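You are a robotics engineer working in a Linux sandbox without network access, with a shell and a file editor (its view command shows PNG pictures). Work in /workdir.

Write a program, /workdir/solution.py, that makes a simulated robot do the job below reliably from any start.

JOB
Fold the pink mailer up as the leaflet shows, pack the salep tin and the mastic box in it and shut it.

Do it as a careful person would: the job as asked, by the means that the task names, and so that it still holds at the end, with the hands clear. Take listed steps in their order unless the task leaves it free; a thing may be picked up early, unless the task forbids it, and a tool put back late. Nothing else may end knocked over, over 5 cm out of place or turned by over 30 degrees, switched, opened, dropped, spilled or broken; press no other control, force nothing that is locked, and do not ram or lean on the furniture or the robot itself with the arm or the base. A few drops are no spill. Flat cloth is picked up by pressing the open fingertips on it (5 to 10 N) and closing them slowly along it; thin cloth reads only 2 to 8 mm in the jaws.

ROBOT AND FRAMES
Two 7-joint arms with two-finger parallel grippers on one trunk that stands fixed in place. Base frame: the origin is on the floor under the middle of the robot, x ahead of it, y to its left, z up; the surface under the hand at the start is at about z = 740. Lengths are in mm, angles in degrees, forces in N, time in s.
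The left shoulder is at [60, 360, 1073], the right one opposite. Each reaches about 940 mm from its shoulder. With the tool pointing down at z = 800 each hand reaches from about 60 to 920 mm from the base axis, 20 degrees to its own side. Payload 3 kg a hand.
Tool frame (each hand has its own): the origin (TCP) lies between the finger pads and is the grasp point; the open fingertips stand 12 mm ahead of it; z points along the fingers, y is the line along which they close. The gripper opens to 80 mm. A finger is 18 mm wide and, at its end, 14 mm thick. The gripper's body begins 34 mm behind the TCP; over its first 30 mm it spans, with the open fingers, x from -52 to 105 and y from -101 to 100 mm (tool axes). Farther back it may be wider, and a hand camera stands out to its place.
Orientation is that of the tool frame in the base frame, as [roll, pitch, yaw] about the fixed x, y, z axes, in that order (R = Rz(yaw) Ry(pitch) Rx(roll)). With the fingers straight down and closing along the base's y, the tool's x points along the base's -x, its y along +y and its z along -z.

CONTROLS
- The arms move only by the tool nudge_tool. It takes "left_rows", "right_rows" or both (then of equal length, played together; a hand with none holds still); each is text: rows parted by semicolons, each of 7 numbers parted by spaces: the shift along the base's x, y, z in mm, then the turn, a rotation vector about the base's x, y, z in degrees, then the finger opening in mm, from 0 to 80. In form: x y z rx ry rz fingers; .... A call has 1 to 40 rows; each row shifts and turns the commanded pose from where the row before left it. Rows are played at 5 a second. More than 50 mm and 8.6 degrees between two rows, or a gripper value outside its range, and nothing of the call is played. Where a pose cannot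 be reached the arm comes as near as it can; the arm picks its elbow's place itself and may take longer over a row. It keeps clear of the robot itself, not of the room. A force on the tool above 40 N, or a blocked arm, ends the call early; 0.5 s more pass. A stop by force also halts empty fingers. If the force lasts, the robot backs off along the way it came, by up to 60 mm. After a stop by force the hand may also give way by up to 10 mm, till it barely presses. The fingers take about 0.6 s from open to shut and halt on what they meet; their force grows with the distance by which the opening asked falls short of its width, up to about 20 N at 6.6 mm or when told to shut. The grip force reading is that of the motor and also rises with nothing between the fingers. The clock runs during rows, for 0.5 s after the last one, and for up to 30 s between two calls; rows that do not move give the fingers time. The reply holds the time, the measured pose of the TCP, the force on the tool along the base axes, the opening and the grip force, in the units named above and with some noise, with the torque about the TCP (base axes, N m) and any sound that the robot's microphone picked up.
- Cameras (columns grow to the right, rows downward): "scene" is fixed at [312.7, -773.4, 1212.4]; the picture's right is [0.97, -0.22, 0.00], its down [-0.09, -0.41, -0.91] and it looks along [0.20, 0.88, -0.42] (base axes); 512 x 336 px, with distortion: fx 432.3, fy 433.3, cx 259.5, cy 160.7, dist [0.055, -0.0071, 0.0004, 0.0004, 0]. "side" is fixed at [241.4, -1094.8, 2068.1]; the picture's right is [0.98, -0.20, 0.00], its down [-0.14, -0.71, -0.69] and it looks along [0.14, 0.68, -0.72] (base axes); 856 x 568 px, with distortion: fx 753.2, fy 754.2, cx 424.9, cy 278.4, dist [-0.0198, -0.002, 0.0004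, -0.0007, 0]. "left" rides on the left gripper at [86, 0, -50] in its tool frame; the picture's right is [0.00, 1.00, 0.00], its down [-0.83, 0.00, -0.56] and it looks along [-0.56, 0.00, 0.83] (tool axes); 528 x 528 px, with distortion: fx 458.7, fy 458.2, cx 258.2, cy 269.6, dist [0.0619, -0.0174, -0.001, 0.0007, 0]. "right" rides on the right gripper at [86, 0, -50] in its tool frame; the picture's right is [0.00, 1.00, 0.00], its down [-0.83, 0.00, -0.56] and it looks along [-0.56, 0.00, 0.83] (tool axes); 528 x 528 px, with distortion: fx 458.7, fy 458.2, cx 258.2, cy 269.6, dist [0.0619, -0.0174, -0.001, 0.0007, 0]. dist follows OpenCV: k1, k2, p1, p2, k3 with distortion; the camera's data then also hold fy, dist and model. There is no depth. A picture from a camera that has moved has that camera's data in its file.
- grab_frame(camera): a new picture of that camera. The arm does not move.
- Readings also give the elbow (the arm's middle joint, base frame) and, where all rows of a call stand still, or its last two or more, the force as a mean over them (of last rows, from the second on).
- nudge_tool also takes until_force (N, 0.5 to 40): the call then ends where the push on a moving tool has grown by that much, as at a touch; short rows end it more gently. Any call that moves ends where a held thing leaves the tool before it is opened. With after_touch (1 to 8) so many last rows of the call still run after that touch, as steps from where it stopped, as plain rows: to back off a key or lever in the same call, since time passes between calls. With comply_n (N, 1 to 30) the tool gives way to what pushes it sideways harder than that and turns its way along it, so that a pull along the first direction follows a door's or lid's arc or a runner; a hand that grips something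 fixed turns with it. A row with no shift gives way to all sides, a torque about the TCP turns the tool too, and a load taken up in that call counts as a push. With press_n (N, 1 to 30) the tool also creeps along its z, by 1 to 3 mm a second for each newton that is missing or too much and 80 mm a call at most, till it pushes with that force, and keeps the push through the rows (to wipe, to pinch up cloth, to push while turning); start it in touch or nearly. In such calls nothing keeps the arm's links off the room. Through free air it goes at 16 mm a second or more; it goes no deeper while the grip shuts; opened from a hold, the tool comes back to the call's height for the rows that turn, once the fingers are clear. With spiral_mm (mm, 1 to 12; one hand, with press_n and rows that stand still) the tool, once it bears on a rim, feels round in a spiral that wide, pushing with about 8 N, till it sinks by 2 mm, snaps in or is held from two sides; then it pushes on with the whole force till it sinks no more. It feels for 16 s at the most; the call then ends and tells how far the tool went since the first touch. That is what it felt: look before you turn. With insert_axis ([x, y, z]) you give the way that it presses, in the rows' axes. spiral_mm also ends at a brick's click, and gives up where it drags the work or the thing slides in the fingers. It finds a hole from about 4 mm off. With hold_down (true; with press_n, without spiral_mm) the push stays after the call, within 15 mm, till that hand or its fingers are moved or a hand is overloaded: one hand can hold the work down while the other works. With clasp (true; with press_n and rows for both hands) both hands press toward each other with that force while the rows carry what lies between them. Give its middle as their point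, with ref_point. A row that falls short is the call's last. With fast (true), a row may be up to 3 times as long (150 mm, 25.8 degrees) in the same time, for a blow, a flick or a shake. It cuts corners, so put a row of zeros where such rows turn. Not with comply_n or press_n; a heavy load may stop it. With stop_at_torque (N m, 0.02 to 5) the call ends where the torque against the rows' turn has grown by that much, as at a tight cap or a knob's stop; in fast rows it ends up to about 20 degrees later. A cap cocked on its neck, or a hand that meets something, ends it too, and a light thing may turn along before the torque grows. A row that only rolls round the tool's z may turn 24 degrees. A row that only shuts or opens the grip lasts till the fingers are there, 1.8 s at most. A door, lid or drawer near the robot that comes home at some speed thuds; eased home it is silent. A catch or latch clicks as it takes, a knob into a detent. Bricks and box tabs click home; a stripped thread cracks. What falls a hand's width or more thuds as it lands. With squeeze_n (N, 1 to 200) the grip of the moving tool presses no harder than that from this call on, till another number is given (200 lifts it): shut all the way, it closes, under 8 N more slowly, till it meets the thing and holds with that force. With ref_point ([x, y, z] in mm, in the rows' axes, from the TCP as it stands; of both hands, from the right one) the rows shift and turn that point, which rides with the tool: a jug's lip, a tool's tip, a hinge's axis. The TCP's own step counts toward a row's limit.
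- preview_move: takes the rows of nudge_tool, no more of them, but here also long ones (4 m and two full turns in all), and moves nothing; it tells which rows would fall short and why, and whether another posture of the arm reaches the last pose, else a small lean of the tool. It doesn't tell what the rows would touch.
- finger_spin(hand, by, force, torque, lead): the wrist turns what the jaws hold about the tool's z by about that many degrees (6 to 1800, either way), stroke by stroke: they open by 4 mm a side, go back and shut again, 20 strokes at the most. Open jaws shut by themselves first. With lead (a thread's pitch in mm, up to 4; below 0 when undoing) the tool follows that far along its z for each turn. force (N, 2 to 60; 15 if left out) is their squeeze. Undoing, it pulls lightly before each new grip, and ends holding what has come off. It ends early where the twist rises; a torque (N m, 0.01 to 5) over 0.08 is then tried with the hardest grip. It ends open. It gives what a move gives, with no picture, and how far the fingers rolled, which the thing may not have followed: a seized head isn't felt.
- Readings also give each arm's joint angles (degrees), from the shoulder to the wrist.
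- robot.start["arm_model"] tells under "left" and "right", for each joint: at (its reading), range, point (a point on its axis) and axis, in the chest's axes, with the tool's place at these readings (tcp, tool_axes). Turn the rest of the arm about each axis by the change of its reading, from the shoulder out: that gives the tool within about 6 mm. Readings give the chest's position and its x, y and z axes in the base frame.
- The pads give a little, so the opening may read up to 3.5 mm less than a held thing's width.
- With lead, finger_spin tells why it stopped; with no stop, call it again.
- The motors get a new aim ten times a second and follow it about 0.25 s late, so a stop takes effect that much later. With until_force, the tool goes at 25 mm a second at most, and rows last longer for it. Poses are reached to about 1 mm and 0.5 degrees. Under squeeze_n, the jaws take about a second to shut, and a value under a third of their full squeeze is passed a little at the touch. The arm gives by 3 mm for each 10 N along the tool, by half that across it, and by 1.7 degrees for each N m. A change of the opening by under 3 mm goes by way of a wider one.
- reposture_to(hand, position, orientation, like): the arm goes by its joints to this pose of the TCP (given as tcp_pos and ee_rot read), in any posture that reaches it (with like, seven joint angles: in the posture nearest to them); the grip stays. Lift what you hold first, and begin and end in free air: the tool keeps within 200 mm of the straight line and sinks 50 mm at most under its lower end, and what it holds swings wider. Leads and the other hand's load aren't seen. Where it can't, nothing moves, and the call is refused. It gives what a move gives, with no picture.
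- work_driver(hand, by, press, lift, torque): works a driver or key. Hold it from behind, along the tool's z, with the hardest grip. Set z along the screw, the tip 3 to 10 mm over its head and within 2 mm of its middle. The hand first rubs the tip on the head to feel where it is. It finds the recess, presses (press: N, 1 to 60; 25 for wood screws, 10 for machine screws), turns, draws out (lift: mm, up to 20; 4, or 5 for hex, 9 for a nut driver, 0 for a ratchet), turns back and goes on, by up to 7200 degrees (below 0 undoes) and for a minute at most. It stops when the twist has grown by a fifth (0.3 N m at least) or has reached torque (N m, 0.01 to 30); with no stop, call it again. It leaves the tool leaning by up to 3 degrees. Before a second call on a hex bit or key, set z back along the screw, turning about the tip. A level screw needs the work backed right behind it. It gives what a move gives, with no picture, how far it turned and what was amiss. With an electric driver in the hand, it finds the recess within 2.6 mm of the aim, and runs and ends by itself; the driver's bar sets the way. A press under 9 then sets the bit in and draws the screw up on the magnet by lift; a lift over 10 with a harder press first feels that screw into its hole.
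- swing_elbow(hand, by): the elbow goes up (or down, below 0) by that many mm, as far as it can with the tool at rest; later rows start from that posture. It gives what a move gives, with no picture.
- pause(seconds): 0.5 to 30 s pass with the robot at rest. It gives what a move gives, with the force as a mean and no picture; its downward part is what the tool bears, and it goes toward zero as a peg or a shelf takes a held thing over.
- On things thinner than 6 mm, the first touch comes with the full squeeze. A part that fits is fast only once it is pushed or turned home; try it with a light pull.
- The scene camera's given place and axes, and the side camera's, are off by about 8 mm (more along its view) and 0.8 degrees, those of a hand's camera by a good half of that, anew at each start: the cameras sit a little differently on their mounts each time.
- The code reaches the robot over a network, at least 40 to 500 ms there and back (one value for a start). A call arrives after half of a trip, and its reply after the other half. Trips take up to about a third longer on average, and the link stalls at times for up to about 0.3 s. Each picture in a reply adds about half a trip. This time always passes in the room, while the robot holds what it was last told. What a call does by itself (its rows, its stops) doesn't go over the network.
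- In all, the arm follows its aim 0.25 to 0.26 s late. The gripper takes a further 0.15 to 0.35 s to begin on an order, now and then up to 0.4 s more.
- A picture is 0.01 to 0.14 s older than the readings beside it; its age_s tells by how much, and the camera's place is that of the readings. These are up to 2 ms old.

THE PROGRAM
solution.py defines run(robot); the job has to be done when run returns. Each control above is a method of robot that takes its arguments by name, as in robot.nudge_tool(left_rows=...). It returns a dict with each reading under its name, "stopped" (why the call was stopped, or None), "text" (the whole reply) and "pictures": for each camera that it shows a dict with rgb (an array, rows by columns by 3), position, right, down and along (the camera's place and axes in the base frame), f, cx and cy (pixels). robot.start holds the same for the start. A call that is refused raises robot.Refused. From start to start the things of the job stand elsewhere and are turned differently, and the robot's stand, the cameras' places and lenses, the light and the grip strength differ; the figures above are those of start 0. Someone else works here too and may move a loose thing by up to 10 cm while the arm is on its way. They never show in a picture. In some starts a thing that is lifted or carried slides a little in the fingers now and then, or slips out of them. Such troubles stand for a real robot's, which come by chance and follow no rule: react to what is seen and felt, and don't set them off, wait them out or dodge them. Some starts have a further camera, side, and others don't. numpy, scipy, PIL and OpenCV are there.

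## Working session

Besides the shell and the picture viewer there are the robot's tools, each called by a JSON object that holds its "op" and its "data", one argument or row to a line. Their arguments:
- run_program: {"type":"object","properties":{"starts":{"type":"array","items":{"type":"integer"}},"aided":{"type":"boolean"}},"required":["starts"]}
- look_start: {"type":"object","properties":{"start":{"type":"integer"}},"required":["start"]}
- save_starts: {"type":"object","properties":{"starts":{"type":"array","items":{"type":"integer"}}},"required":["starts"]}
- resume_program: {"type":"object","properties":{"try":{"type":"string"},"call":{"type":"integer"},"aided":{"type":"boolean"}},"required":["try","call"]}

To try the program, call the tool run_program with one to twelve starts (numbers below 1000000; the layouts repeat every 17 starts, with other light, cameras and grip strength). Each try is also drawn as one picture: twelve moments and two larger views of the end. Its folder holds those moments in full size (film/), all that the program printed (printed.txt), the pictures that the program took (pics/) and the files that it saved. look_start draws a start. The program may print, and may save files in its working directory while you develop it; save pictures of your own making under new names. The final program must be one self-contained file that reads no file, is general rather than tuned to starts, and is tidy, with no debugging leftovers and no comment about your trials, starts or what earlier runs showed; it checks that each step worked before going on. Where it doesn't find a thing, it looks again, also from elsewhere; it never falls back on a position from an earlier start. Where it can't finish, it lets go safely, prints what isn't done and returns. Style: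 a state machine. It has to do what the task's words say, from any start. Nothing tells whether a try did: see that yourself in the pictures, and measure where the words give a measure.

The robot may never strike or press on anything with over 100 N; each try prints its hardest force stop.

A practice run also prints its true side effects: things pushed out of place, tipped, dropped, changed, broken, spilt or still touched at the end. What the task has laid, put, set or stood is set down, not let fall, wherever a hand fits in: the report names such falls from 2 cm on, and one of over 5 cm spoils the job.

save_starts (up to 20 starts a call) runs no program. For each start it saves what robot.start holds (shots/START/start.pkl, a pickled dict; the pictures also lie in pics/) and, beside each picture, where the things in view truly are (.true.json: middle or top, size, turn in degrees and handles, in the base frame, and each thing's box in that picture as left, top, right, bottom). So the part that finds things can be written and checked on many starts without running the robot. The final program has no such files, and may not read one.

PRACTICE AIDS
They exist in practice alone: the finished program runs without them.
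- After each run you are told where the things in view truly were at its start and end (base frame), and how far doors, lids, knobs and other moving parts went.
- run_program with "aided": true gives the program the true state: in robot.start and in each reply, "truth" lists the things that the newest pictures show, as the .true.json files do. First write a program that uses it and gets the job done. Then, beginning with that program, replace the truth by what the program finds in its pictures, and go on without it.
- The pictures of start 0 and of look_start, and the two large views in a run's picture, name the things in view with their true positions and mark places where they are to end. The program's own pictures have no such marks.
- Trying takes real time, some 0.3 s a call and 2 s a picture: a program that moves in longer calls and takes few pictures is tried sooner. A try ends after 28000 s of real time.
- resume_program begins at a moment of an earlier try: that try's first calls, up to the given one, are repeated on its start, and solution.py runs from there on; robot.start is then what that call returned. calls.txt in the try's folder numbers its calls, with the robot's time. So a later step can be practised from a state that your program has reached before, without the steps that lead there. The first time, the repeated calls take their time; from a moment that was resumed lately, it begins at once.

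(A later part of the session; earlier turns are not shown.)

View /workdir/runs/061_start221/film.png

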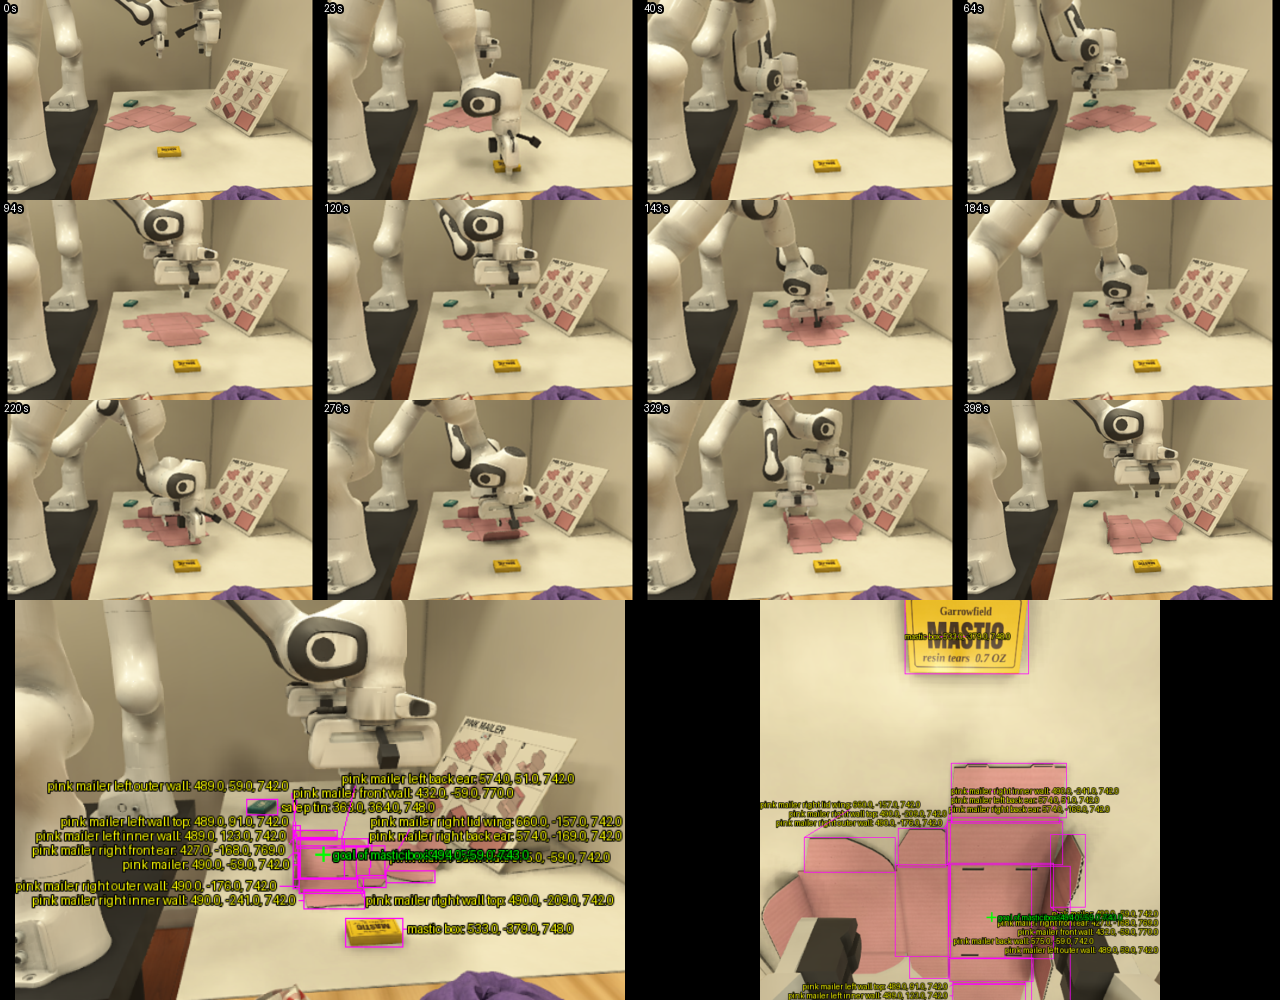

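```bash
cd /workdir && sed -n 305,580p src/d_job.py
```

```text
        require(self.angle(hinge) > 16, f'the {hinge} does not come up')

    def crease_wall(self, side, frame, target):
        """Presses the wall under the fingertips down to the target angle, so that it springs back to upright."""
        arms, inward = self.arms, frame.along(-side, 0)
        for _ in range(14):
            pose, force = arms.measured(side), arms.force(side)
            x, _, z = frame.local(pose.p + pose.R.apply(INNER_EDGE))
            u, w = side * x - HALF_Y, z - SKIN
            angle = heading(u, w) + np.degrees(SKIN / np.hypot(u, w))
            if angle > target - 0.7:
                break
            down = np.clip(min(0.8 * (target - angle), 0.5 * (17 - force[2])), 0, 4)
            shift = vec(0, 0, -down) + 0.4 * (0.3 * force[2] + 1 + force @ inward) * inward
            arms.go({side: [arms.aim[side].moved(shift)]}, step=2.5, wait=7)
        arms.go({side: [arms.aim[side].up(0.4 * max(0, force[2] - 8))]}, wait=25)

    def push_over(self, side, crease, radius, held_at, start, end, target=None):
        """Gets under a lifted flap and turns it over, while the other hand holds the blank."""
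        arms, frame = self.arms, self.across
        inward = frame.along(-side, 0)

        def under(a, r=radius - 10, lean=-25):
            return frame.pose(side, rim(crease, r, a), 0, lean, grip=30, ref=INNER_EDGE)

        hold = frame.pose(-side, (held_at - crease, 0, 0), 0, -25, grip=70, ref=OUTER_EDGE)
        beside = under(start, radius - 8).moved(-20 * inward)
        for hand in NAME:
            arms.settle(hand)
        arms.go({side: [beside.up(40).moved(-15 * inward)], -side: [hold.up(100), hold.up(25)]})
        arms.go({side: [beside]}, wait=1)
        arms.hold(-side, hold, 16, -2 * inward)
        arms.go({side: [under(a) for a in np.linspace(start, end, 20)]}, step=8, wait=2)
        if target:
            self.crease_wall(side, frame, target)
        back = [under(a, lean=-20) for a in sweep(end, end / 2 - 5, 4)]
        arms.go({side: back + [back[-1].up(50).moved(-20 * inward)]}, step=18)
        arms.go({-side: [hold.up(z) for z in (4, 30, 100)]})
        arms.holding.clear()

    def fold_front(self):
        self.lift_flap(-self.lead, 'front', HALF_Y, FRONT)
        self.mailer.expect({'front': 88}, {('front ear', side): -10 for side in NAME})
        self.push_over(-self.lead, HALF_Y, FRONT, 125, 24, 136, target=149)
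        self.look()

    def bend_tuck(self):
        """Bends the tuck flap up: it is the handle by which the lid and the back wall are raised."""
        self.lift_flap(self.lead, 'tuck', HALF_Y + BACK + LID, TUCK)
        self.mailer.expect({'tuck': 60})
        self.push_over(self.lead, HALF_Y + BACK + LID, TUCK, 95, 21, 120)
        self.look()

    def raise_back(self):
        """Turns the blank by the tuck flap until the lid points away, then swings the lid and the back wall up."""
        arms, side, start = self.arms, self.lead, self.box
        goal = Frame(float(np.clip(self.flat_place.x - 70, 490, 530)), -60 * side, 270)

        def pinch(frame, back, flap, grip=0):
            y, z = vec(HALF_Y, SKIN) + polar(BACK + LID, back) + polar(TUCK - 3.6, flap)
            return frame.turned(90 * side).pose(side, (y, 28, z), 90, 0, 90 - flap, grip).flipped()

        def flap_at(back):
            return np.interp(back, (0, 80, 142), (92, 92, 120))

        arms.settle(-side)
        flap = self.angle('tuck') + 6
        arms.go({side: [pinch(start, 0, flap, 40).drawn_back(45)]})
        arms.go({side: [pinch(start, 0, flap, 40)]}, step=15, wait=1)
        arms.grip(side, 0, wait=3)
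        require(arms.opening(side) > 1.5, 'the fingers missed the tuck flap')
        arms.go({side: [pinch(start.towards(goal, k), 0, np.interp(k, (0, 1 / 3), (flap, 92))).up(5)
                        for k in np.linspace(0, 1, 18)] + [pinch(goal, 0, 92)]}, step=25, wait=1)
        self.mailer.frame = goal
        require(arms.opening(side) > 1.5, 'the tuck flap slipped out of the fingers')
        self.hold_down(-side)
        self.mailer.expect({'back': 77, 'lid': 1, 'tuck': 2})
        arms.go({side: [pinch(goal, a, flap_at(a)) for a in sweep(0, 142, 25)]}, step=20, wait=1)
        arms.wait(6)
        arms.go({side: [pinch(goal, a, flap_at(a) - 10) for a in sweep(142, 80, 7)]}, step=25, wait=1)
        arms.grip(side, 50)
        arms.go({side: [arms.aim[side].up(40), arms.aim[side].up(40).moved(vec(0, -200 * side, 0))]})
        self.look()

    def crease_back(self):
        arms, side = self.arms, self.lead
        self.hold_down(-side)
        frame = self.across

        def behind(a):
            return frame.pose(side, rim(HALF_Y, 47, a, 34), 0, np.interp(a, (60, 115), (-31, -8)), grip=30,
                              ref=INNER_EDGE)

        ready, aside = behind(35).moved(frame.along(30 * side, 0)), frame.along(0, -250)
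        self.mailer.expect({'back': 88}, {('back ear', ear): -13 for ear in NAME})
        arms.settle(side)
        arms.go({side: [ready.moved(aside).up(170), ready.moved(aside).up(20), ready]})
        arms.go({side: [behind(a) for a in np.linspace(35, 138, 17)]}, step=8, wait=2)
        self.crease_wall(side, frame, 149.5)
        arms.go({side: [behind(a) for a in np.linspace(138, 35, 12)] + [ready]}, step=15)
        arms.go({side: [ready.moved(aside).up(20), ready.moved(aside).up(80)]})
        self.look()

    # ------------------------------------------------------------------ ears, sides, wings and tuck

    def hold_down(self, side, y=-30, force=14):
        """Has a hand hold the mailer: with force at y on its side wall if that stands, else on the flat strip."""
        arms = self.arms
        if side in arms.holding:
            return
        arms.settle(side)
        if self.angle(('outer', side)) > 80:
            top = self.box.pose(side, (89.3, y, 60.6), -29, -33.5, -17.5, grip=0, ref=(-3, 0, TIP))
            arms.go({side: [top.up(50).moved(self.box.along(40 * side, 0)), top.up(25)]}, wait=1)
            arms.hold(side, top, force, self.box.along(-2 * side, 0))
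        else:
            strip = self.box.pose(side, (188, 0, 0), 0, -20, grip=70, ref=OUTER_EDGE)
            arms.go({side: [strip.up(100), strip.up(25)]}, wait=1)
            arms.hold(side, strip, 16)

    def get_ready(self, side, posture, **hold):
        """Makes one hand ready for work on the mailer while the other holds it down."""
        if side in self.arms.holding:
            self.arms.let_go(side)
            self.look()
        if -side not in self.arms.holding:
            self.hold_down(-side, **hold)
            self.look()
        self.arms.settle(side, posture)

    def fold_back_ear(self, side):
        arms, box = self.arms, self.box

        def ear(a):
            grip, r = np.interp(a, (40, 90), (78, 36)), np.interp(a, (60, 100), (35, 43))
            at = (EAR_X + r * cos(a) + SKIN * sin(a), 57.5 - r * sin(a) + SKIN * cos(a), 35)
            return box.pose(side, at, -min(a, 90), -27, 0, grip, ref=(-9, -grip / 2, TIP))

        ready, out = ear(-22).moved(box.along(0, 2)), box.along(side * cos(22), sin(22))
        arms.go({side: [ready.moved(70 * out).up(60), ready.moved(45 * out), ready]}, step=30)
        arms.go({side: [ear(a) for a in sweep(-22, 146, 21)]}, wait=1)
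        arms.wait(5)
        arms.go({side: [ear(a) for a in sweep(146, 72, 7)]})

    def square_back(self, side):
        """Takes the folded back ear and draws the back wall upright by it."""
        arms = self.arms
        arms.go({side: [self.box.pose(side, (87, 22, 44), -88, -20, grip=30)]})
        arms.grip(side, 0, wait=5, squeeze_n=3)
        arms.go({side: [self.box.pose(side, (86, 14, 37), -88, -22)]}, step=3, wait=2)
        arms.grip(side, 36, squeeze_n=200)

    def fold_front_ear(self, side):
        arms, box = self.arms, self.box

        def ear(a):
            past = np.interp(a, (88, 105), (0, 1))
            at = (EAR_X + 38 * cos(a) + SKIN * sin(a), -57.5 + 38 * sin(a) - SKIN * cos(a) + 2 * past, 30)
            return box.pose(side, at, -90, -10, -20, 0, ref=(18 * past - 9, FINGER, TIP))

        ready = ear(-25).moved(box.along(0, -10))
        arms.go({side: [ready.up(50), ready]}, step=30)
        arms.go({side: [ear(a) for a in sweep(-25, 150, 20)]}, wait=1)
        arms.wait(5)
        arms.go({side: [ear(a) for a in sweep(150, 68, 8)]})

    def square_front(self, side):
        """Nudges the front wall upright from outside."""
        def at(x, y):
            return self.box.pose(side, (x, y, 45), -90, -15, grip=0, ref=INNER_EDGE)

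        self.arms.go({side: [at(115, -55), at(110, -80), at(65, -78)]}, step=25)
        self.arms.go({side: [at(65, -56.5)]}, step=5, wait=3)
        self.arms.go({side: [at(65, -75)]}, step=8)

    def fold_ears(self, which):
        """Turns in the two ears of one side. That pushes the walls out, so after the last ears they are set right."""
        arms, side = self.arms, which * self.lead
        self.get_ready(side, ELBOW_IN)
        walls = 83 if which > 0 else 88
        self.mailer.expect({('back ear', side): 83, ('front ear', side): 85, 'front': walls, 'back': walls})
        for fold, square in ((self.fold_back_ear, self.square_back), (self.fold_front_ear, self.square_front)):
            fold(side)
            if which < 0:
                square(side)
            arms.go({side: [arms.aim[side].up(45)]})
        self.look()

    def raise_strip(self, side):
        """Lifts the strip of a side by its end until a finger gets under it, and stands it up."""
        arms, box = self.arms, self.box

        def end(a, r, tilt, lean=0, grip=0, depth=0):
            return box.pose(side, rim(HALF_X, r, a), -90, lean, tilt, grip, ref=(0, grip / 2 + FINGER, TIP - depth))

        def under(a, r):
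            return end(a, r, np.interp(a, (6, 30), (-4, -25)), np.interp(a, (30, 60), (0, -12)), depth=9).moved(error)

        if self.angle(('outer', side)) < 12:
            beside = end(0, STRIP + 5, 1)
            arms.go({side: [beside.up(60), beside.up(25)]}, wait=1)
            arms.touch(side, beside)
            error, give = self.pry(side, lambda a, r: end(a, r, 1), STRIP, 5, box.along(-side, 0))
            arms.go({side: [end(a, STRIP - give - a / 20, np.interp(a, (6, 25), (1, -15))).moved(error)
                            for a in sweep(0, 42, 14)]}, wait=1)
            away = end(42, STRIP + 12, -15)
        else:
            error = 0
            away = under(20, STRIP + 14).up(80)
        arms.go({side: [away, under(20, STRIP + 14), under(6, STRIP + 10)]}, step=15, wait=2)
        arms.go({side: [under(a, STRIP - 4) for a in np.interp(range(19), (0, 6, 12, 18), (6, 20, 40, 65))]},
                step=8, wait=1)
        arms.go({side: [end(a, STRIP - 16, -15, -12, 40) for a in np.linspace(70, 92, 6)]}, step=8, wait=1)

    def prop_up(self, side):
        """Pushes a side wall that has sprung out upright with the outer finger, the inner one above its curl."""
        def behind(a, r=55, tilt=-40, grip=60):
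            return self.box.pose(side, rim(HALF_X, r, a), -90, -12, tilt, grip, ref=(0, -grip / 2, TIP))

        start = self.angle(('outer', side)) - 14
        ready = behind(start).moved(self.box.along(25 * side, 0))
        self.arms.go({side: [ready.up(70), ready]}, step=30)
        self.arms.go({side: [behind(a) for a in np.linspace(start, 90, 10)]}, step=8)
        self.arms.go({side: [behind(89, 55 - 12 * k, 28 * k - 40, 60 - 10 * k) for k in sweep(0, 1, 6)]}, wait=1)

    def roll_in(self, side):
        """Stands the strip of a side up and rolls its upper half over the ears and down inside them."""
        arms, box = self.arms, self.box

        def over(a, r, grip, tilt, corner):
            top = vec(HALF_X, SIDE + SKIN) + ROLL * vec(-sin(a / 2), cos(a / 2))
            x, z = top + r * vec(-sin(a), cos(a)) + SKIN * vec(cos(a), sin(a))
            return box.pose(side, (x, 0, z), -90, -12, tilt, grip, ref=(0, grip / 2 + corner, TIP))

        def down(a):
            return over(a, np.interp(a, (80, 120), (38, 43)), np.interp(a, (90, 115, 140, 160), (66, 54, 42, 28)),
                        np.interp(a, (110, 155), (-12, 0)), 0)

        if self.angle(('outer', side), ('top', side), ('inner', side)) > 130:
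            self.prop_up(side)
            start, caught = 110, 134
        else:
            self.raise_strip(side)
            arms.go({side: [over(a, 42, 66, -12, FINGER) for a in sweep(0, 80, 10)]}, step=8, wait=1)
            start, caught = 80, 110
        arms.go({side: [down(a) for a in sweep(start, caught, 5)]}, step=8, wait=1)
        arms.let_go(-side)
        for start, end in ((caught, 140), (140, 160)):
            arms.go({side: [down(a) for a in sweep(start, end, 5)]}, step=8, wait=1)

    def latch(self, side):
        """Squeezes the two walls of a side together and presses on them. Tabs that do not click home get slack."""
        arms = self.arms

        def astride(z, grip=0, tilt=0):
            return self.box.pose(side, (85 - np.interp(grip, (12, 30), (0, 7)), 0, z), -90, -12, tilt, grip)

        arms.go({side: [astride(35, 30, 8), astride(33, 28, 16)]}, wait=2)
        for _ in range(3):
            arms.move({side: [astride(32, tilt=16)]}, wait=6, squeeze_n=200)
            arms.move({side: [astride(35)]}, turn=4, wait=4)
            if arms.opening(side) < 11:
                break
            arms.move({side: [astride(35)]}, wait=4, squeeze_n=5)
            arms.move({side: [astride(32, tilt=16)]}, turn=4, wait=1)
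        else:
            raise Setback('the two walls do not come together')
        require(arms.opening(side) > 2 * CARD, 'the walls are not between the fingers')
        clicks = arms.clicks
        arms.move({side: [astride(35)]}, wait=4, squeeze_n=6)
        for slack in (12.5, 14, 12.5, None):
            for z in (33, 30, 27, 24, 21):
                arms.move({side: [astride(z)]}, wait=4)
                if arms.force(side)[2] > 20:
                    break
            if arms.clicks > clicks or not slack:
```

```bash
cd /workdir && cat src/a_base.py src/c_arms.py
```

```text
"""Folds the pink mailer up, packs the salep tin and the mastic box in it and shuts the lid.

Lengths are in mm, angles in degrees, forces in N. The hand cameras find everything: a jointed model of each
thing is fitted to its coloured outline. A state machine runs the steps and looks at the result of each.
"""
import re
from collections import Counter, namedtuple
from collections.abc import Callable
from contextlib import suppress
from dataclasses import dataclass, replace
from functools import cached_property, partial
from itertools import pairwise, product

import cv2
import numpy as np
from scipy.spatial.transform import Rotation

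TABLE = 740.0
LEFT, RIGHT = -1, 1
NAME = {LEFT: 'left', RIGHT: 'right'}


class Setback(Exception):
    """A step did not come off."""


def require(condition, otherwise):
    if not condition:
        raise Setback(otherwise)


# ---------------------------------------------------------------------------------------------- geometry

def vec(*v):
    return np.array(v, float)


def sin(a):
    return np.sin(np.radians(a))


def cos(a):
    return np.cos(np.radians(a))


def polar(radius, a):
    return radius * vec(cos(a), sin(a))


def heading(x, y):
    return np.degrees(np.arctan2(y, x))


def wrap(a, middle=0.0):
    return (a - middle + 180) % 360 - 180 + middle


def sweep(start, end, steps):
    return np.linspace(start, end, steps + 1)[1:]


UPRIGHT = Rotation.from_euler('x', 180, degrees=True)


def attitude(az, lean, tilt):
    """The camera's side of the hand faces az; the fingers point towards it by lean and to its left by tilt."""
    return Rotation.from_euler('ZYX', [az, -lean, tilt], degrees=True) * UPRIGHT


@dataclass(frozen=True)
class Pose:
    """A pose of the tool and, unless it is to stay as it is, the opening of its fingers."""
    p: np.ndarray
    az: float
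    lean: float = 0.0
    tilt: float = 0.0
    grip: float = None

    @property
    def R(self):
        return attitude(self.az, self.lean, self.tilt)

    def moved(self, d):
        return replace(self, p=self.p + d)

    def up(self, dz):
        return self.moved(vec(0, 0, dz))

    def drawn_back(self, d):
        return self.moved(self.R.apply([0, 0, -d]))

    def opened(self, grip):
        return replace(self, grip=grip)

    def flipped(self):
        """The same places for the fingers, with the camera on the other side."""
        return replace(self, az=self.az + 180, lean=-self.lean, tilt=-self.tilt)


@dataclass(frozen=True)
class Frame:
    """A place on the table. In the mailer's, x runs along the long side of its floor and y towards the lid."""
    x: float
    y: float
    yaw: float

    def along(self, x, y, z=0.0):
        return vec(x * cos(self.yaw) - y * sin(self.yaw), x * sin(self.yaw) + y * cos(self.yaw), z)

    def point(self, x, y, z=0.0):
        return vec(self.x, self.y, TABLE) + self.along(x, y, z)

    def local(self, p):
        return Frame(0, 0, -self.yaw).along(*(p - vec(self.x, self.y, TABLE)))

    def turned(self, by):
        return replace(self, yaw=self.yaw + by)

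    def towards(self, other, k):
        return Frame(self.x + k * (other.x - self.x), self.y + k * (other.y - self.y),
                     self.yaw + k * wrap(other.yaw - self.yaw))

    def pose(self, side, at, az, lean=0.0, tilt=0.0, grip=None, ref=(0, 0, 0)):
        """The pose that brings the tool's point ref to at; written for the right, mirrored for the left."""
        pose = Pose(self.point(side * at[0], at[1], at[2]), self.yaw + (az if side == RIGHT else 180 - az),
                    lean, side * tilt, grip)
        return pose.moved(-pose.R.apply(vec(ref[0], side * ref[1], ref[2])))


# ---------------------------------------------------------------------------------------------- arms

DOWN = [0, 0, -1]
TIP, FINGER = 12.4, 14.0
INNER_EDGE, OUTER_EDGE = (-9, 0, TIP), (9, 0, TIP)
ELBOW_UP = (0, 0, 0, 135, 0, 45, -90)
ELBOW_IN = (90, 70, -97, 132, 73, 84, -134)
ELBOW_OUT = (-80, 30, 90, 135, -38, 52, -58)


def rest(side):
    return Pose(vec(540, -330 * side, TABLE + 230), -90 * side)


class Arms:
    """Moves the hands along ways (lists of poses) and keeps track of what they were last told."""

    def __init__(self, robot):
        self.robot = robot
        self.reply = robot.start
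        self.holding = {}
        self.clicks = 0
        self.aim = {side: self.measured(side).opened(float(np.clip(round(self.opening(side)), 0, 80)))
                    for side in NAME}

    def read(self, side, what):
        return np.array(self.reply[f'{NAME[side]}_{what}'], float)

    def force(self, side):
        return self.read(side, 'force')

    def opening(self, side):
        return float(self.read(side, 'opening'))

    def measured(self, side):
        turn = Rotation.from_euler('xyz', self.read(side, 'ee_rot'), degrees=True) * UPRIGHT.inv()
        az, pitch, tilt = turn.as_euler('ZYX', degrees=True)
        return Pose(self.read(side, 'tcp_pos'), wrap(az, -120 * side), -pitch, tilt)

    def picture(self, side):
        return self.robot.grab_frame(camera=NAME[side])['pictures'][NAME[side]]

    def wait(self, seconds):
        self.reply = self.robot.pause(seconds=seconds)

    def rows(self, side, way, step, turn):
        """The rows that lead along a way, the number of the pose that each heads for, and the last pose."""
        here, rows, targets = self.aim[side], [], []
        for k, goal in enumerate(way):
            goal = replace(goal, az=wrap(goal.az, -120 * side), grip=here.grip if goal.grip is None else goal.grip)
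            shift = goal.p - here.p
            angles = vec(here.az, here.lean, here.tilt)
            swing = vec(goal.az, goal.lean, goal.tilt) - angles
            n = int(max(1, np.ceil(max(np.linalg.norm(shift) / step, np.abs(swing).sum() / turn) - 1e-6)))
            for i in range(n):
                before, after = attitude(*angles + swing * i / n), attitude(*angles + swing * (i + 1) / n)
                rows.append([*shift / n, *(after * before.inv()).as_rotvec(degrees=True), goal.grip])
                targets.append(k)
            here = goal
        return rows, targets, here

    def move(self, ways, step=45.0, turn=8.0, wait=0, **options):
        """Plays a way for each hand named, then wait rows at rest. Gives what is left of the ways after a stop."""
        plans = {side: self.rows(side, way, step, turn) for side, way in ways.items()}
        n = max(len(rows) for rows, _, _ in plans.values()) + wait
        for rows, targets, end in plans.values():
            targets += targets[-1:] * (n - len(rows))
            rows += [[0] * 6 + [end.grip]] * (n - len(rows))
        for i in range(0, n, 40):
            text = {f'{NAME[side]}_rows': ';'.join(' '.join(f'{v:.3f}' for v in row) for row in rows[i:i + 40])
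                    for side, (rows, _, _) in plans.items()}
            self.reply = self.robot.nudge_tool(**text, **options)
            self.clicks += len(re.findall(r'heard:.*click', self.reply['text']))
            row = re.search(r'(?:stopped in|as far as the arm can:) row (\d+)', self.reply['text'])
            if row or self.reply['stopped']:
                row = min(i + (int(row[1]) - 1 if row else 0), n - 1)
                for side in NAME:
                    self.aim[side] = self.measured(side).opened(
                        plans[side][0][row][6] if side in plans else self.aim[side].grip)
                return {side: ways[side][targets[row]:] for side, (_, targets, _) in plans.items()}
        for side, (_, _, end) in plans.items():
            self.aim[side] = end.up(self.measured(side).p[2] - end.p[2]) if 'press_n' in options else end
        return {}

    def go(self, ways, **options):
        """Moves to the end of the ways, and goes on after a stop unless a free hand has run into something."""
        for _ in range(4):
            ways = self.move(ways, **options)
            if not ways:
                return
            side = LEFT if '(left hand)' in self.reply['text'] else RIGHT
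            if 'force on the tool passed' in self.reply['text'] and side not in self.holding:
                break
            for holder, push in self.holding.items():
                if holder not in ways:
                    self.bear(holder, push)
        raise Setback('a hand could not get along its way')

    def grip(self, side, opening, wait=2, **options):
        self.go({side: [self.aim[side].opened(opening)]}, wait=wait, **options)

    def bear(self, side, push, tries=9):
        """Edges on until the hand pushes with the given force."""
        for _ in range(tries):
            miss = push + self.force(side)
            if np.linalg.norm(miss) < 1.5 + 0.05 * np.linalg.norm(push):
                return
            shift = 0.35 * miss
            self.move({side: [self.aim[side].moved(shift * min(1, 4 / np.linalg.norm(shift)))]}, step=1.5, wait=3)

    def hold(self, side, pose, force, sideways=0):
        """Comes down on the card at pose and stays pressed on it."""
        self.holding[side] = vec(0, 0, -force) + sideways
        self.go({side: [pose.up(z) for z in (17, 10, 6, 4, 2)]}, step=8, wait=3)
        self.bear(side, self.holding[side])
        require(abs(self.measured(side).p[2] - pose.p[2]) < 8, 'the card is not where the hand was to hold it')

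    def touch(self, side, pose):
        """Sets the fingertips lightly on the table at pose."""
        self.go({side: [pose.up(z) for z in (13, 6, 3, 1, -0.5)]}, step=12, wait=3)
        for _ in range(6):
            if self.force(side)[2] > 1.5:
                return
            self.go({side: [self.aim[side].up(-1)]}, wait=3)

    def let_go(self, side):
        """Takes a holding hand off the card, up and outwards."""
        at, out = self.aim[side], vec(0, -side, 0)
        self.go({side: [at.up(12), at.up(35).moved(30 * out), at.up(70).moved(130 * out)]})
        del self.holding[side]

    def way_home(self, side):
        x, y, z = self.aim[side].p
        return [replace(self.aim[side], p=vec(x, (y + rest(side).p[1]) / 2, max(z, TABLE + 150))), rest(side)]

    def settle(self, side, posture=ELBOW_UP):
        """Brings the hand to its resting place and the arm into the given posture."""
        home = rest(side)
        self.go({side: self.way_home(side)})
        astray = np.linalg.norm(self.measured(side).p - home.p) > 2.5
        if astray or np.abs(self.read(side, 'joint angles') - posture)[[1, 4]].max() > 10:
            self.reply = self.robot.reposture_to(hand=NAME[side], position=home.p.tolist(), like=list(posture),
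                                                 orientation=home.R.as_euler('xyz', degrees=True).tolist())
```

```bash
cd /workdir && ls runs/061_start221 runs/061_start221/pics | head -120 | tr '\n' ' '; echo; cut -c1-210 runs/061_start221/calls.txt | sed -n 20,50p
```

```text
runs/061_start221: calls.txt film film.png pics printed.txt solution.py  runs/061_start221/pics: 000_left.json 000_left.png 000_right.json 000_right.png 000_scene.json 000_scene.png 000_side.json 000_side.png 002_left.json 002_left.png 003_right.json 003_right.png 007_right.json 007_right.png 010_right.json 010_right.png 025_left.json 025_left.png 026_right.json 026_right.png 043_left.json 043_left.png 044_right.json 044_right.png 048_left.json 048_left.png 049_right.json 049_right.png 063_left.json 063_left.png 064_right.json 064_right.png 067_left.json 067_left.png 068_right.json 068_right.png 070_left.json 070_left.png 071_right.json 071_right.png 074_left.json 074_left.png 075_right.json 075_right.png 077_left.json 077_left.png 078_right.json 078_right.png 104_left.json 104_left.png 105_right.json 105_right.png 131_left.json 131_left.png 132_right.json 132_right.png 158_left.json 158_left.png 159_right.json 159_right.png 175_left.json 175_left.png 176_right.json 176_right.png 203_right.json 203_right.png 214_left.json 214_left.png 215_right.json 215_right.png 231_left.json 231_left.png 232_right.json 232_right.png 
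20 31.5 s grab_frame
21 31.8 s grab_frame
22 34.1 s nudge_tool
23 36.6 s nudge_tool
24 38.5 s nudge_tool
25 39.7 s nudge_tool
26 41.6 s nudge_tool
27 43.4 s nudge_tool
28 45.1 s nudge_tool
29 47.0 s nudge_tool
30 48.8 s nudge_tool
31 51.7 s nudge_tool
32 52.8 s nudge_tool
33 55.0 s nudge_tool
34 55.2 s grab_frame
35 55.4 s grab_frame
36 58.5 s nudge_tool
37 61.5 s nudge_tool
38 61.7 s grab_frame
39 61.9 s grab_frame
40 64.2 s nudge_tool
41 66.6 s nudge_tool
42 68.6 s nudge_tool
43 77.3 s nudge_tool
44 86.0 s nudge_tool
45 88.8 s nudge_tool
46 90.3 s nudge_tool
47 93.5 s nudge_tool
48 95.6 s nudge_tool
49 95.8 s grab_frame
50 96.1 s grab_frame
```

```bash
cd /workdir && cut -c1-210 runs/061_start221/calls.txt | sed -n 150,210p; cat a.sh; cat dev/y1.py; cat st.sh; ls dev
```

```text
150 296.2 s nudge_tool
151 298.6 s nudge_tool
152 300.9 s nudge_tool
153 302.8 s nudge_tool
154 304.4 s nudge_tool
155 305.9 s nudge_tool
156 308.4 s nudge_tool
157 310.3 s nudge_tool
158 311.9 s nudge_tool
159 313.4 s nudge_tool
160 314.9 s nudge_tool
161 319.1 s nudge_tool
162 325.8 s pause
163 329.5 s nudge_tool
164 331.3 s nudge_tool
165 333.2 s nudge_tool
166 334.7 s nudge_tool
167 336.4 s nudge_tool
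168 336.6 s grab_frame
169 338.3 s nudge_tool
170 340.2 s nudge_tool
171 341.8 s nudge_tool
172 343.2 s reposture_to
173 345.1 s nudge_tool
174 347.7 s nudge_tool
175 352.4 s reposture_to
176 353.4 s nudge_tool
177 355.5 s nudge_tool
178 355.6 s grab_frame
179 355.9 s grab_frame
180 358.3 s nudge_tool
181 359.5 s reposture_to
182 362.1 s nudge_tool
183 363.0 s nudge_tool
184 363.8 s nudge_tool
185 364.7 s nudge_tool
186 366.2 s nudge_tool
187 368.0 s nudge_tool
188 369.3 s nudge_tool
189 371.1 s nudge_tool
190 372.2 s nudge_tool
191 375.2 s nudge_tool
192 376.3 s nudge_tool
193 378.3 s nudge_tool
194 378.5 s grab_frame
195 378.8 s grab_frame
196 381.0 s nudge_tool
197 383.6 s nudge_tool
198 384.5 s nudge_tool
199 385.3 s nudge_tool
200 386.2 s nudge_tool
201 387.6 s nudge_tool
202 389.5 s nudge_tool
203 390.8 s nudge_tool
204 392.6 s nudge_tool
205 393.7 s nudge_tool
206 396.8 s nudge_tool
207 397.8 s reposture_to
#!/bin/bash
# a.sh files: program with the development hooks
cd /workdir; cat src/*.py dev/dbg.py dev/aid.py "$@" > solution.py; python3 -m py_compile solution.py
def run(robot):
    spy, job = aided_job(robot); work(job, robot.Refused)
#!/bin/bash
# st.sh RUN REGEX: log lines of some steps, without the angles in $X
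grep -E "$2" runs/$1/log.txt | sed -E "s/ (${X:-[lr][fb]e|[lr][oti]|F|[lr]w})=[-0-9]+//g; s/stopped in row ([0-9]+) \((.)[a-z ]*\): the held thing left.*/LEFT \1/; s/stopped in row ([0-9]+) \((.)[a-z ]*\): the force on the tool passed its limit at ([0-9]+).*/FORCE \2 row \1 \3N/; s/ t=[0-9]+//; s/:[0-9]+ / /; s/ 741 / /; s/ t0//" | cut -c1-${W:-150}
aid.py
core.py
data.py
dbg.py
e1.py
e2.py
e3.py
e4.py
e5.py
e6.py
e7.py
e8.py
e8b.py
e9.py
ev.py
j1.py
j2.py
j3.py
j4.py
job.py
k.py
lib.py
model.py
s1.py
s2.py
s3.py
search.py
sub.py
v1.py
v2.py
v3.py
v4.py
v5.py
v6.py
v7.py
v8.py
vis.py
x1.py
x2.py
x3.py
x4.py
x5.py
x6.py
y1.py
y2.py
y3.py
y4.py
y5.py
```

```bash
cd /workdir && cat mm.py; cat dev/dbg.py dev/aid.py; ls runs/061_start221/film; python3 mm.py 061_start221 4 400 158 159 175 176 203 214 215 231
```

```text
"""mm.py RUN cols size names...: montage of the program's pictures"""
import sys; from PIL import Image, ImageDraw
run, cols, size = sys.argv[1], int(sys.argv[2]), int(sys.argv[3]); names = sys.argv[4:]
rows = (len(names)+cols-1)//cols; M = Image.new('RGB', (cols*size, rows*size))
import glob
for i, n in enumerate(names):
    f = glob.glob('runs/%s/pics/%s_*.png' % (run, n))[0]; im = Image.open(f).convert('RGB').resize((size, size), Image.LANCZOS)
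    ImageDraw.Draw(im).text((4, 4), f.split('/')[-1], fill=(255, 255, 0)); M.paste(im, (i % cols*size, i//cols*size))
M.save('pics/m.png')
# ---- development only
import inspect, time
fm = lambda v: '['+' '.join('%.1f' % x for x in v)+']'
SHORT = {'front wall':'F','back wall':'B','lid':'LID','tuck flap':'T','left front ear':'lfe','right front ear':'rfe','left back ear':'lbe','right back ear':'rbe',
 'left outer wall':'lo','left wall top':'lt','left inner wall':'li','right outer wall':'ro','right wall top':'rt','right inner wall':'ri','left lid wing':'lw','right lid wing':'rw'}
class Spy:
    def __init__(s, robot):
        s.robot = robot; s.start = robot.start; s.Refused = robot.Refused; s.n = 0; s.tr = {}; s.seen = {}; s.moved = -1; s.take(robot.start); s.tag = ''; s.fake = type(robot).__name__ == 'Fake'
    def log(s, *a):
        if type(s.robot).__name__ == 'Fake': print(*a)
        else:
            with open('log.txt', 'a') as f: print(*a, file=f)
    def take(s, r):
        s.fresh = set()
        for t in r.get('truth', []): s.tr[t['name']] = t; s.fresh.add(t['name']); s.seen[t['name']] = s.n
    def frame(s):
        m = s.tr['pink mailer']; yaw = m['yaw']
        ax = [t['axis'] for n, t in s.tr.items() if not s.fake and n in s.fresh and n.endswith(('front wall', 'back wall', 'outer wall'))]
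        if ax: yaw += np.mean([0]+[(np.degrees(np.arctan2(a[1], a[0]))-yaw+45) % 90-45 for a in ax])
        return Frame(m['centre'][0], m['centre'][1], yaw)
    def expect(s, G=None, **angles):
        if type(s.robot).__name__ == "Fake": s.robot.expect(G, angles); s.take(s.robot.reply())
    def angle(s, k):
        return [s.tr.get('pink mailer '+n, {'now': 72})['now'] for n, v in SHORT.items() if v == k][0]
    def ang(s):
        m = s.tr.get('pink mailer')
        if not m: return ''
        return ' '.join('%s=%.0f' % (v, s.tr['pink mailer '+k]['now']) for k, v in SHORT.items() if 'pink mailer '+k in s.fresh and abs(s.tr['pink mailer '+k]['now']) >= 1) + \
          ' | m %d %d %d y%d t%s' % (*m.get('centre'), m.get('yaw'), m.get('tilt'))
    def __getattr__(s, name):
        def call(**kw):
            r = getattr(s.robot, name)(**kw); s.n += 1; s.take(r); out = []
            if name != 'grab_frame': s.moved = s.n-2
            fr = [f for f in inspect.stack(0)[1:] if f.function not in ('move', 'go', 'press', 'call', 'both', '<lambda>', '<listcomp>', 'grip', 'wait', 'picture', 'spied', 'advance')][0]
            F = s.frame() if 'pink mailer' in s.tr else Frame(0, 0, 0)
            for h in ('left', 'right'):
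                if h+'_rows' in kw or kw.get('hand') == h:
                    out.append('%s%s f%s g%.1f' % (h[0].upper(), fm(F.local(np.array(r[h+'_tcp_pos']))), fm(Frame(0,0,-F.yaw).along(*r[h+'_force'])), r[h+'_opening']))
            snd = [l[:170] for l in r['text'].split('\n') if not l.startswith(('left_', 'right_', 'chest', 'clock', 'stops so far')) and "joints allow" not in l] if name != 'grab_frame' else [kw['camera']]
            s.log('#%d %s:%d%s t=%.0f %s | %s %s' % (s.n, fr.function, fr.lineno, s.tag, r.get('clock', 0), ' '.join(out), s.ang(), ' / '.join(snd))); s.tag = ''
            if 'left_joint angles' in r and type(s.robot).__name__ != 'Fake':
                with open('q.txt', 'a') as f: print(s.n, *[v for h in ('left', 'right') for v in (*r[h+'_joint angles'], r[h+'_opening'])], file=f)
            return r
        return call
# ---- development only: eyes that log what they find beside the truth, and a stand-in for dry runs
import pickle
KEYS = {'F': 'front', 'B': 'back', 'LID': 'lid', 'T': 'tuck'}
for _k, _s in (('l', LEFT), ('r', RIGHT)):
    KEYS.update({_k+'fe': ('front ear', _s), _k+'be': ('back ear', _s), _k+'o': ('outer', _s), _k+'t': ('top', _s), _k+'i': ('inner', _s), _k+'w': ('wing', _s)})
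class LoggedEyes(Eyes):
    def __init__(s, spy, job): super().__init__(); s.spy = spy; s.job = job; s.q = None
    def view(s, side, picture, hands):
        v = super().view(side, picture, hands); P = lambda h: (h.p, h.az, h.lean, h.tilt)
        v.rec = dict(side=side, picture={k: w for k, w in picture.items() if k != 'rgb'}, pose=P(hands[side]), other=P(hands[-side]), truth=[s.spy.tr[n] for n in s.spy.fresh], call=s.spy.n,
                     reply={k: w for k, w in s.job.arms.reply.items() if k.startswith(('left_', 'right_'))})
        return v
    def accept(s, thing, state, views, least):
        s.q = s.agreement(thing, state, views); return super().accept(thing, state, views, least)
    def logged(s, kind, thing, views):
        f = thing.frame; s.q = None
        fn = [q.function for q in inspect.stack(0)[2:] if q.function not in ('<listcomp>', '<genexpr>', 'look', '<lambda>', 'sees')][0]
        with open('looks.pkl', 'ab') as o:
            pickle.dump(dict(kind=kind, step=fn, thing=thing.name, frame=f and (f.x, f.y, f.yaw), floor=thing.floor, angles=dict(thing.angles), loose=thing.loose, hints=thing.hints, truth=dict(s.spy.tr),
                             offsets=dict(s.offsets), calibrated=s.calibrated, views=[v.rec for v in views]), o)
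        t0 = time.process_time(); ok = getattr(Eyes, kind)(s, thing, views)
        T = {t['name']: t for v in views for t in v.rec['truth']}; out = 'EYES %s %s %s %s %s %.1fs' % (fn, kind, thing.name[:6], ok, s.q and '%d/%d' % s.q, time.process_time()-t0)
        m = T.get(thing.name)
        if m and thing.frame:
            yaw = m['yaw']; ax = [t['axis'] for n, t in T.items() if thing.angles and n.endswith(('front wall', 'back wall', 'outer wall'))]
            yaw += np.mean([0]+[(np.degrees(np.arctan2(a[1], a[0]))-yaw+45) % 90-45 for a in ax])
            d = Frame(*m['centre'][:2], yaw).local(thing.frame.point(0, 0)); out += ' d %.1f %.1f %.1f |' % (d[0], d[1], (thing.frame.yaw-yaw+90) % 180-90)
            if thing.angles: out += ' '.join('%s %.0f/%.0f' % (k, thing.angles[KEYS[k]], T['pink mailer '+n]['now']) for n, k in SHORT.items() if 'pink mailer '+n in T and abs(thing.angles[KEYS[k]]-T['pink mailer '+n]['now']) > 2.5)
            elif s.job.mailer.frame: out += ' in box %s %.0f tilt %s' % (fm(s.job.box.local(np.array(m['centre']))), wrap(m['yaw']-s.job.box.yaw), m.get('tilt'))
        s.spy.log(out); return ok
    def find(s, thing, views): return s.logged('find', thing, views)
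    def follow(s, thing, views): return s.logged('follow', thing, views)
    def calibrate(s, thing, views): return s.logged('calibrate', thing, views)
class TrueEyes:
    calibrated = False
    def __init__(s, spy, job): s.spy = spy; s.job = job
    def view(s, *a): pass
    def find(s, thing, views):
        t = s.spy.tr[thing.name]; thing.frame = thing.frame or Frame(t['centre'][0], t['centre'][1], t['yaw'])
        thing.angles.update(thing.hints); thing.angles.update(thing.loose); thing.loose = {}; thing.hints = {}
        return True
    follow = find
    def calibrate(s, thing, views): s.calibrated = True
def layout(robot):
    places = [(422,156),(657,-51),(635,32),(558,-9),(564,6),(547,-9),(534,-22),(586,116),(636,-12),(505,-98),(575,128),(477,75),(462,-149),(570,213),(600,-2),(599,77),(585,81)]
    m = [t for t in robot.start['truth'] if t['name'] == 'pink mailer'][0]
    return int(np.linalg.norm(np.array(places)-m['centre'][:2], axis=1).argmin())
def aided_job(robot):
    spy = Spy(robot); job = Job(spy); job.eyes = (TrueEyes if spy.fake else LoggedEyes)(spy, job)
    if spy.fake: robot.job = job
    return spy, job
_Setback = Setback
class Setback(_Setback):
    def __init__(s, why):
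        super().__init__(why)
        with open('log.txt', 'a') as f: print('SETBACK', why, file=f)
00_0s.png
01_23s.png
02_40s.png
03_64s.png
04_94s.png
05_120s.png
06_143s.png
07_184s.png
08_220s.png
09_276s.png
10_329s.png
11_398s.png
```

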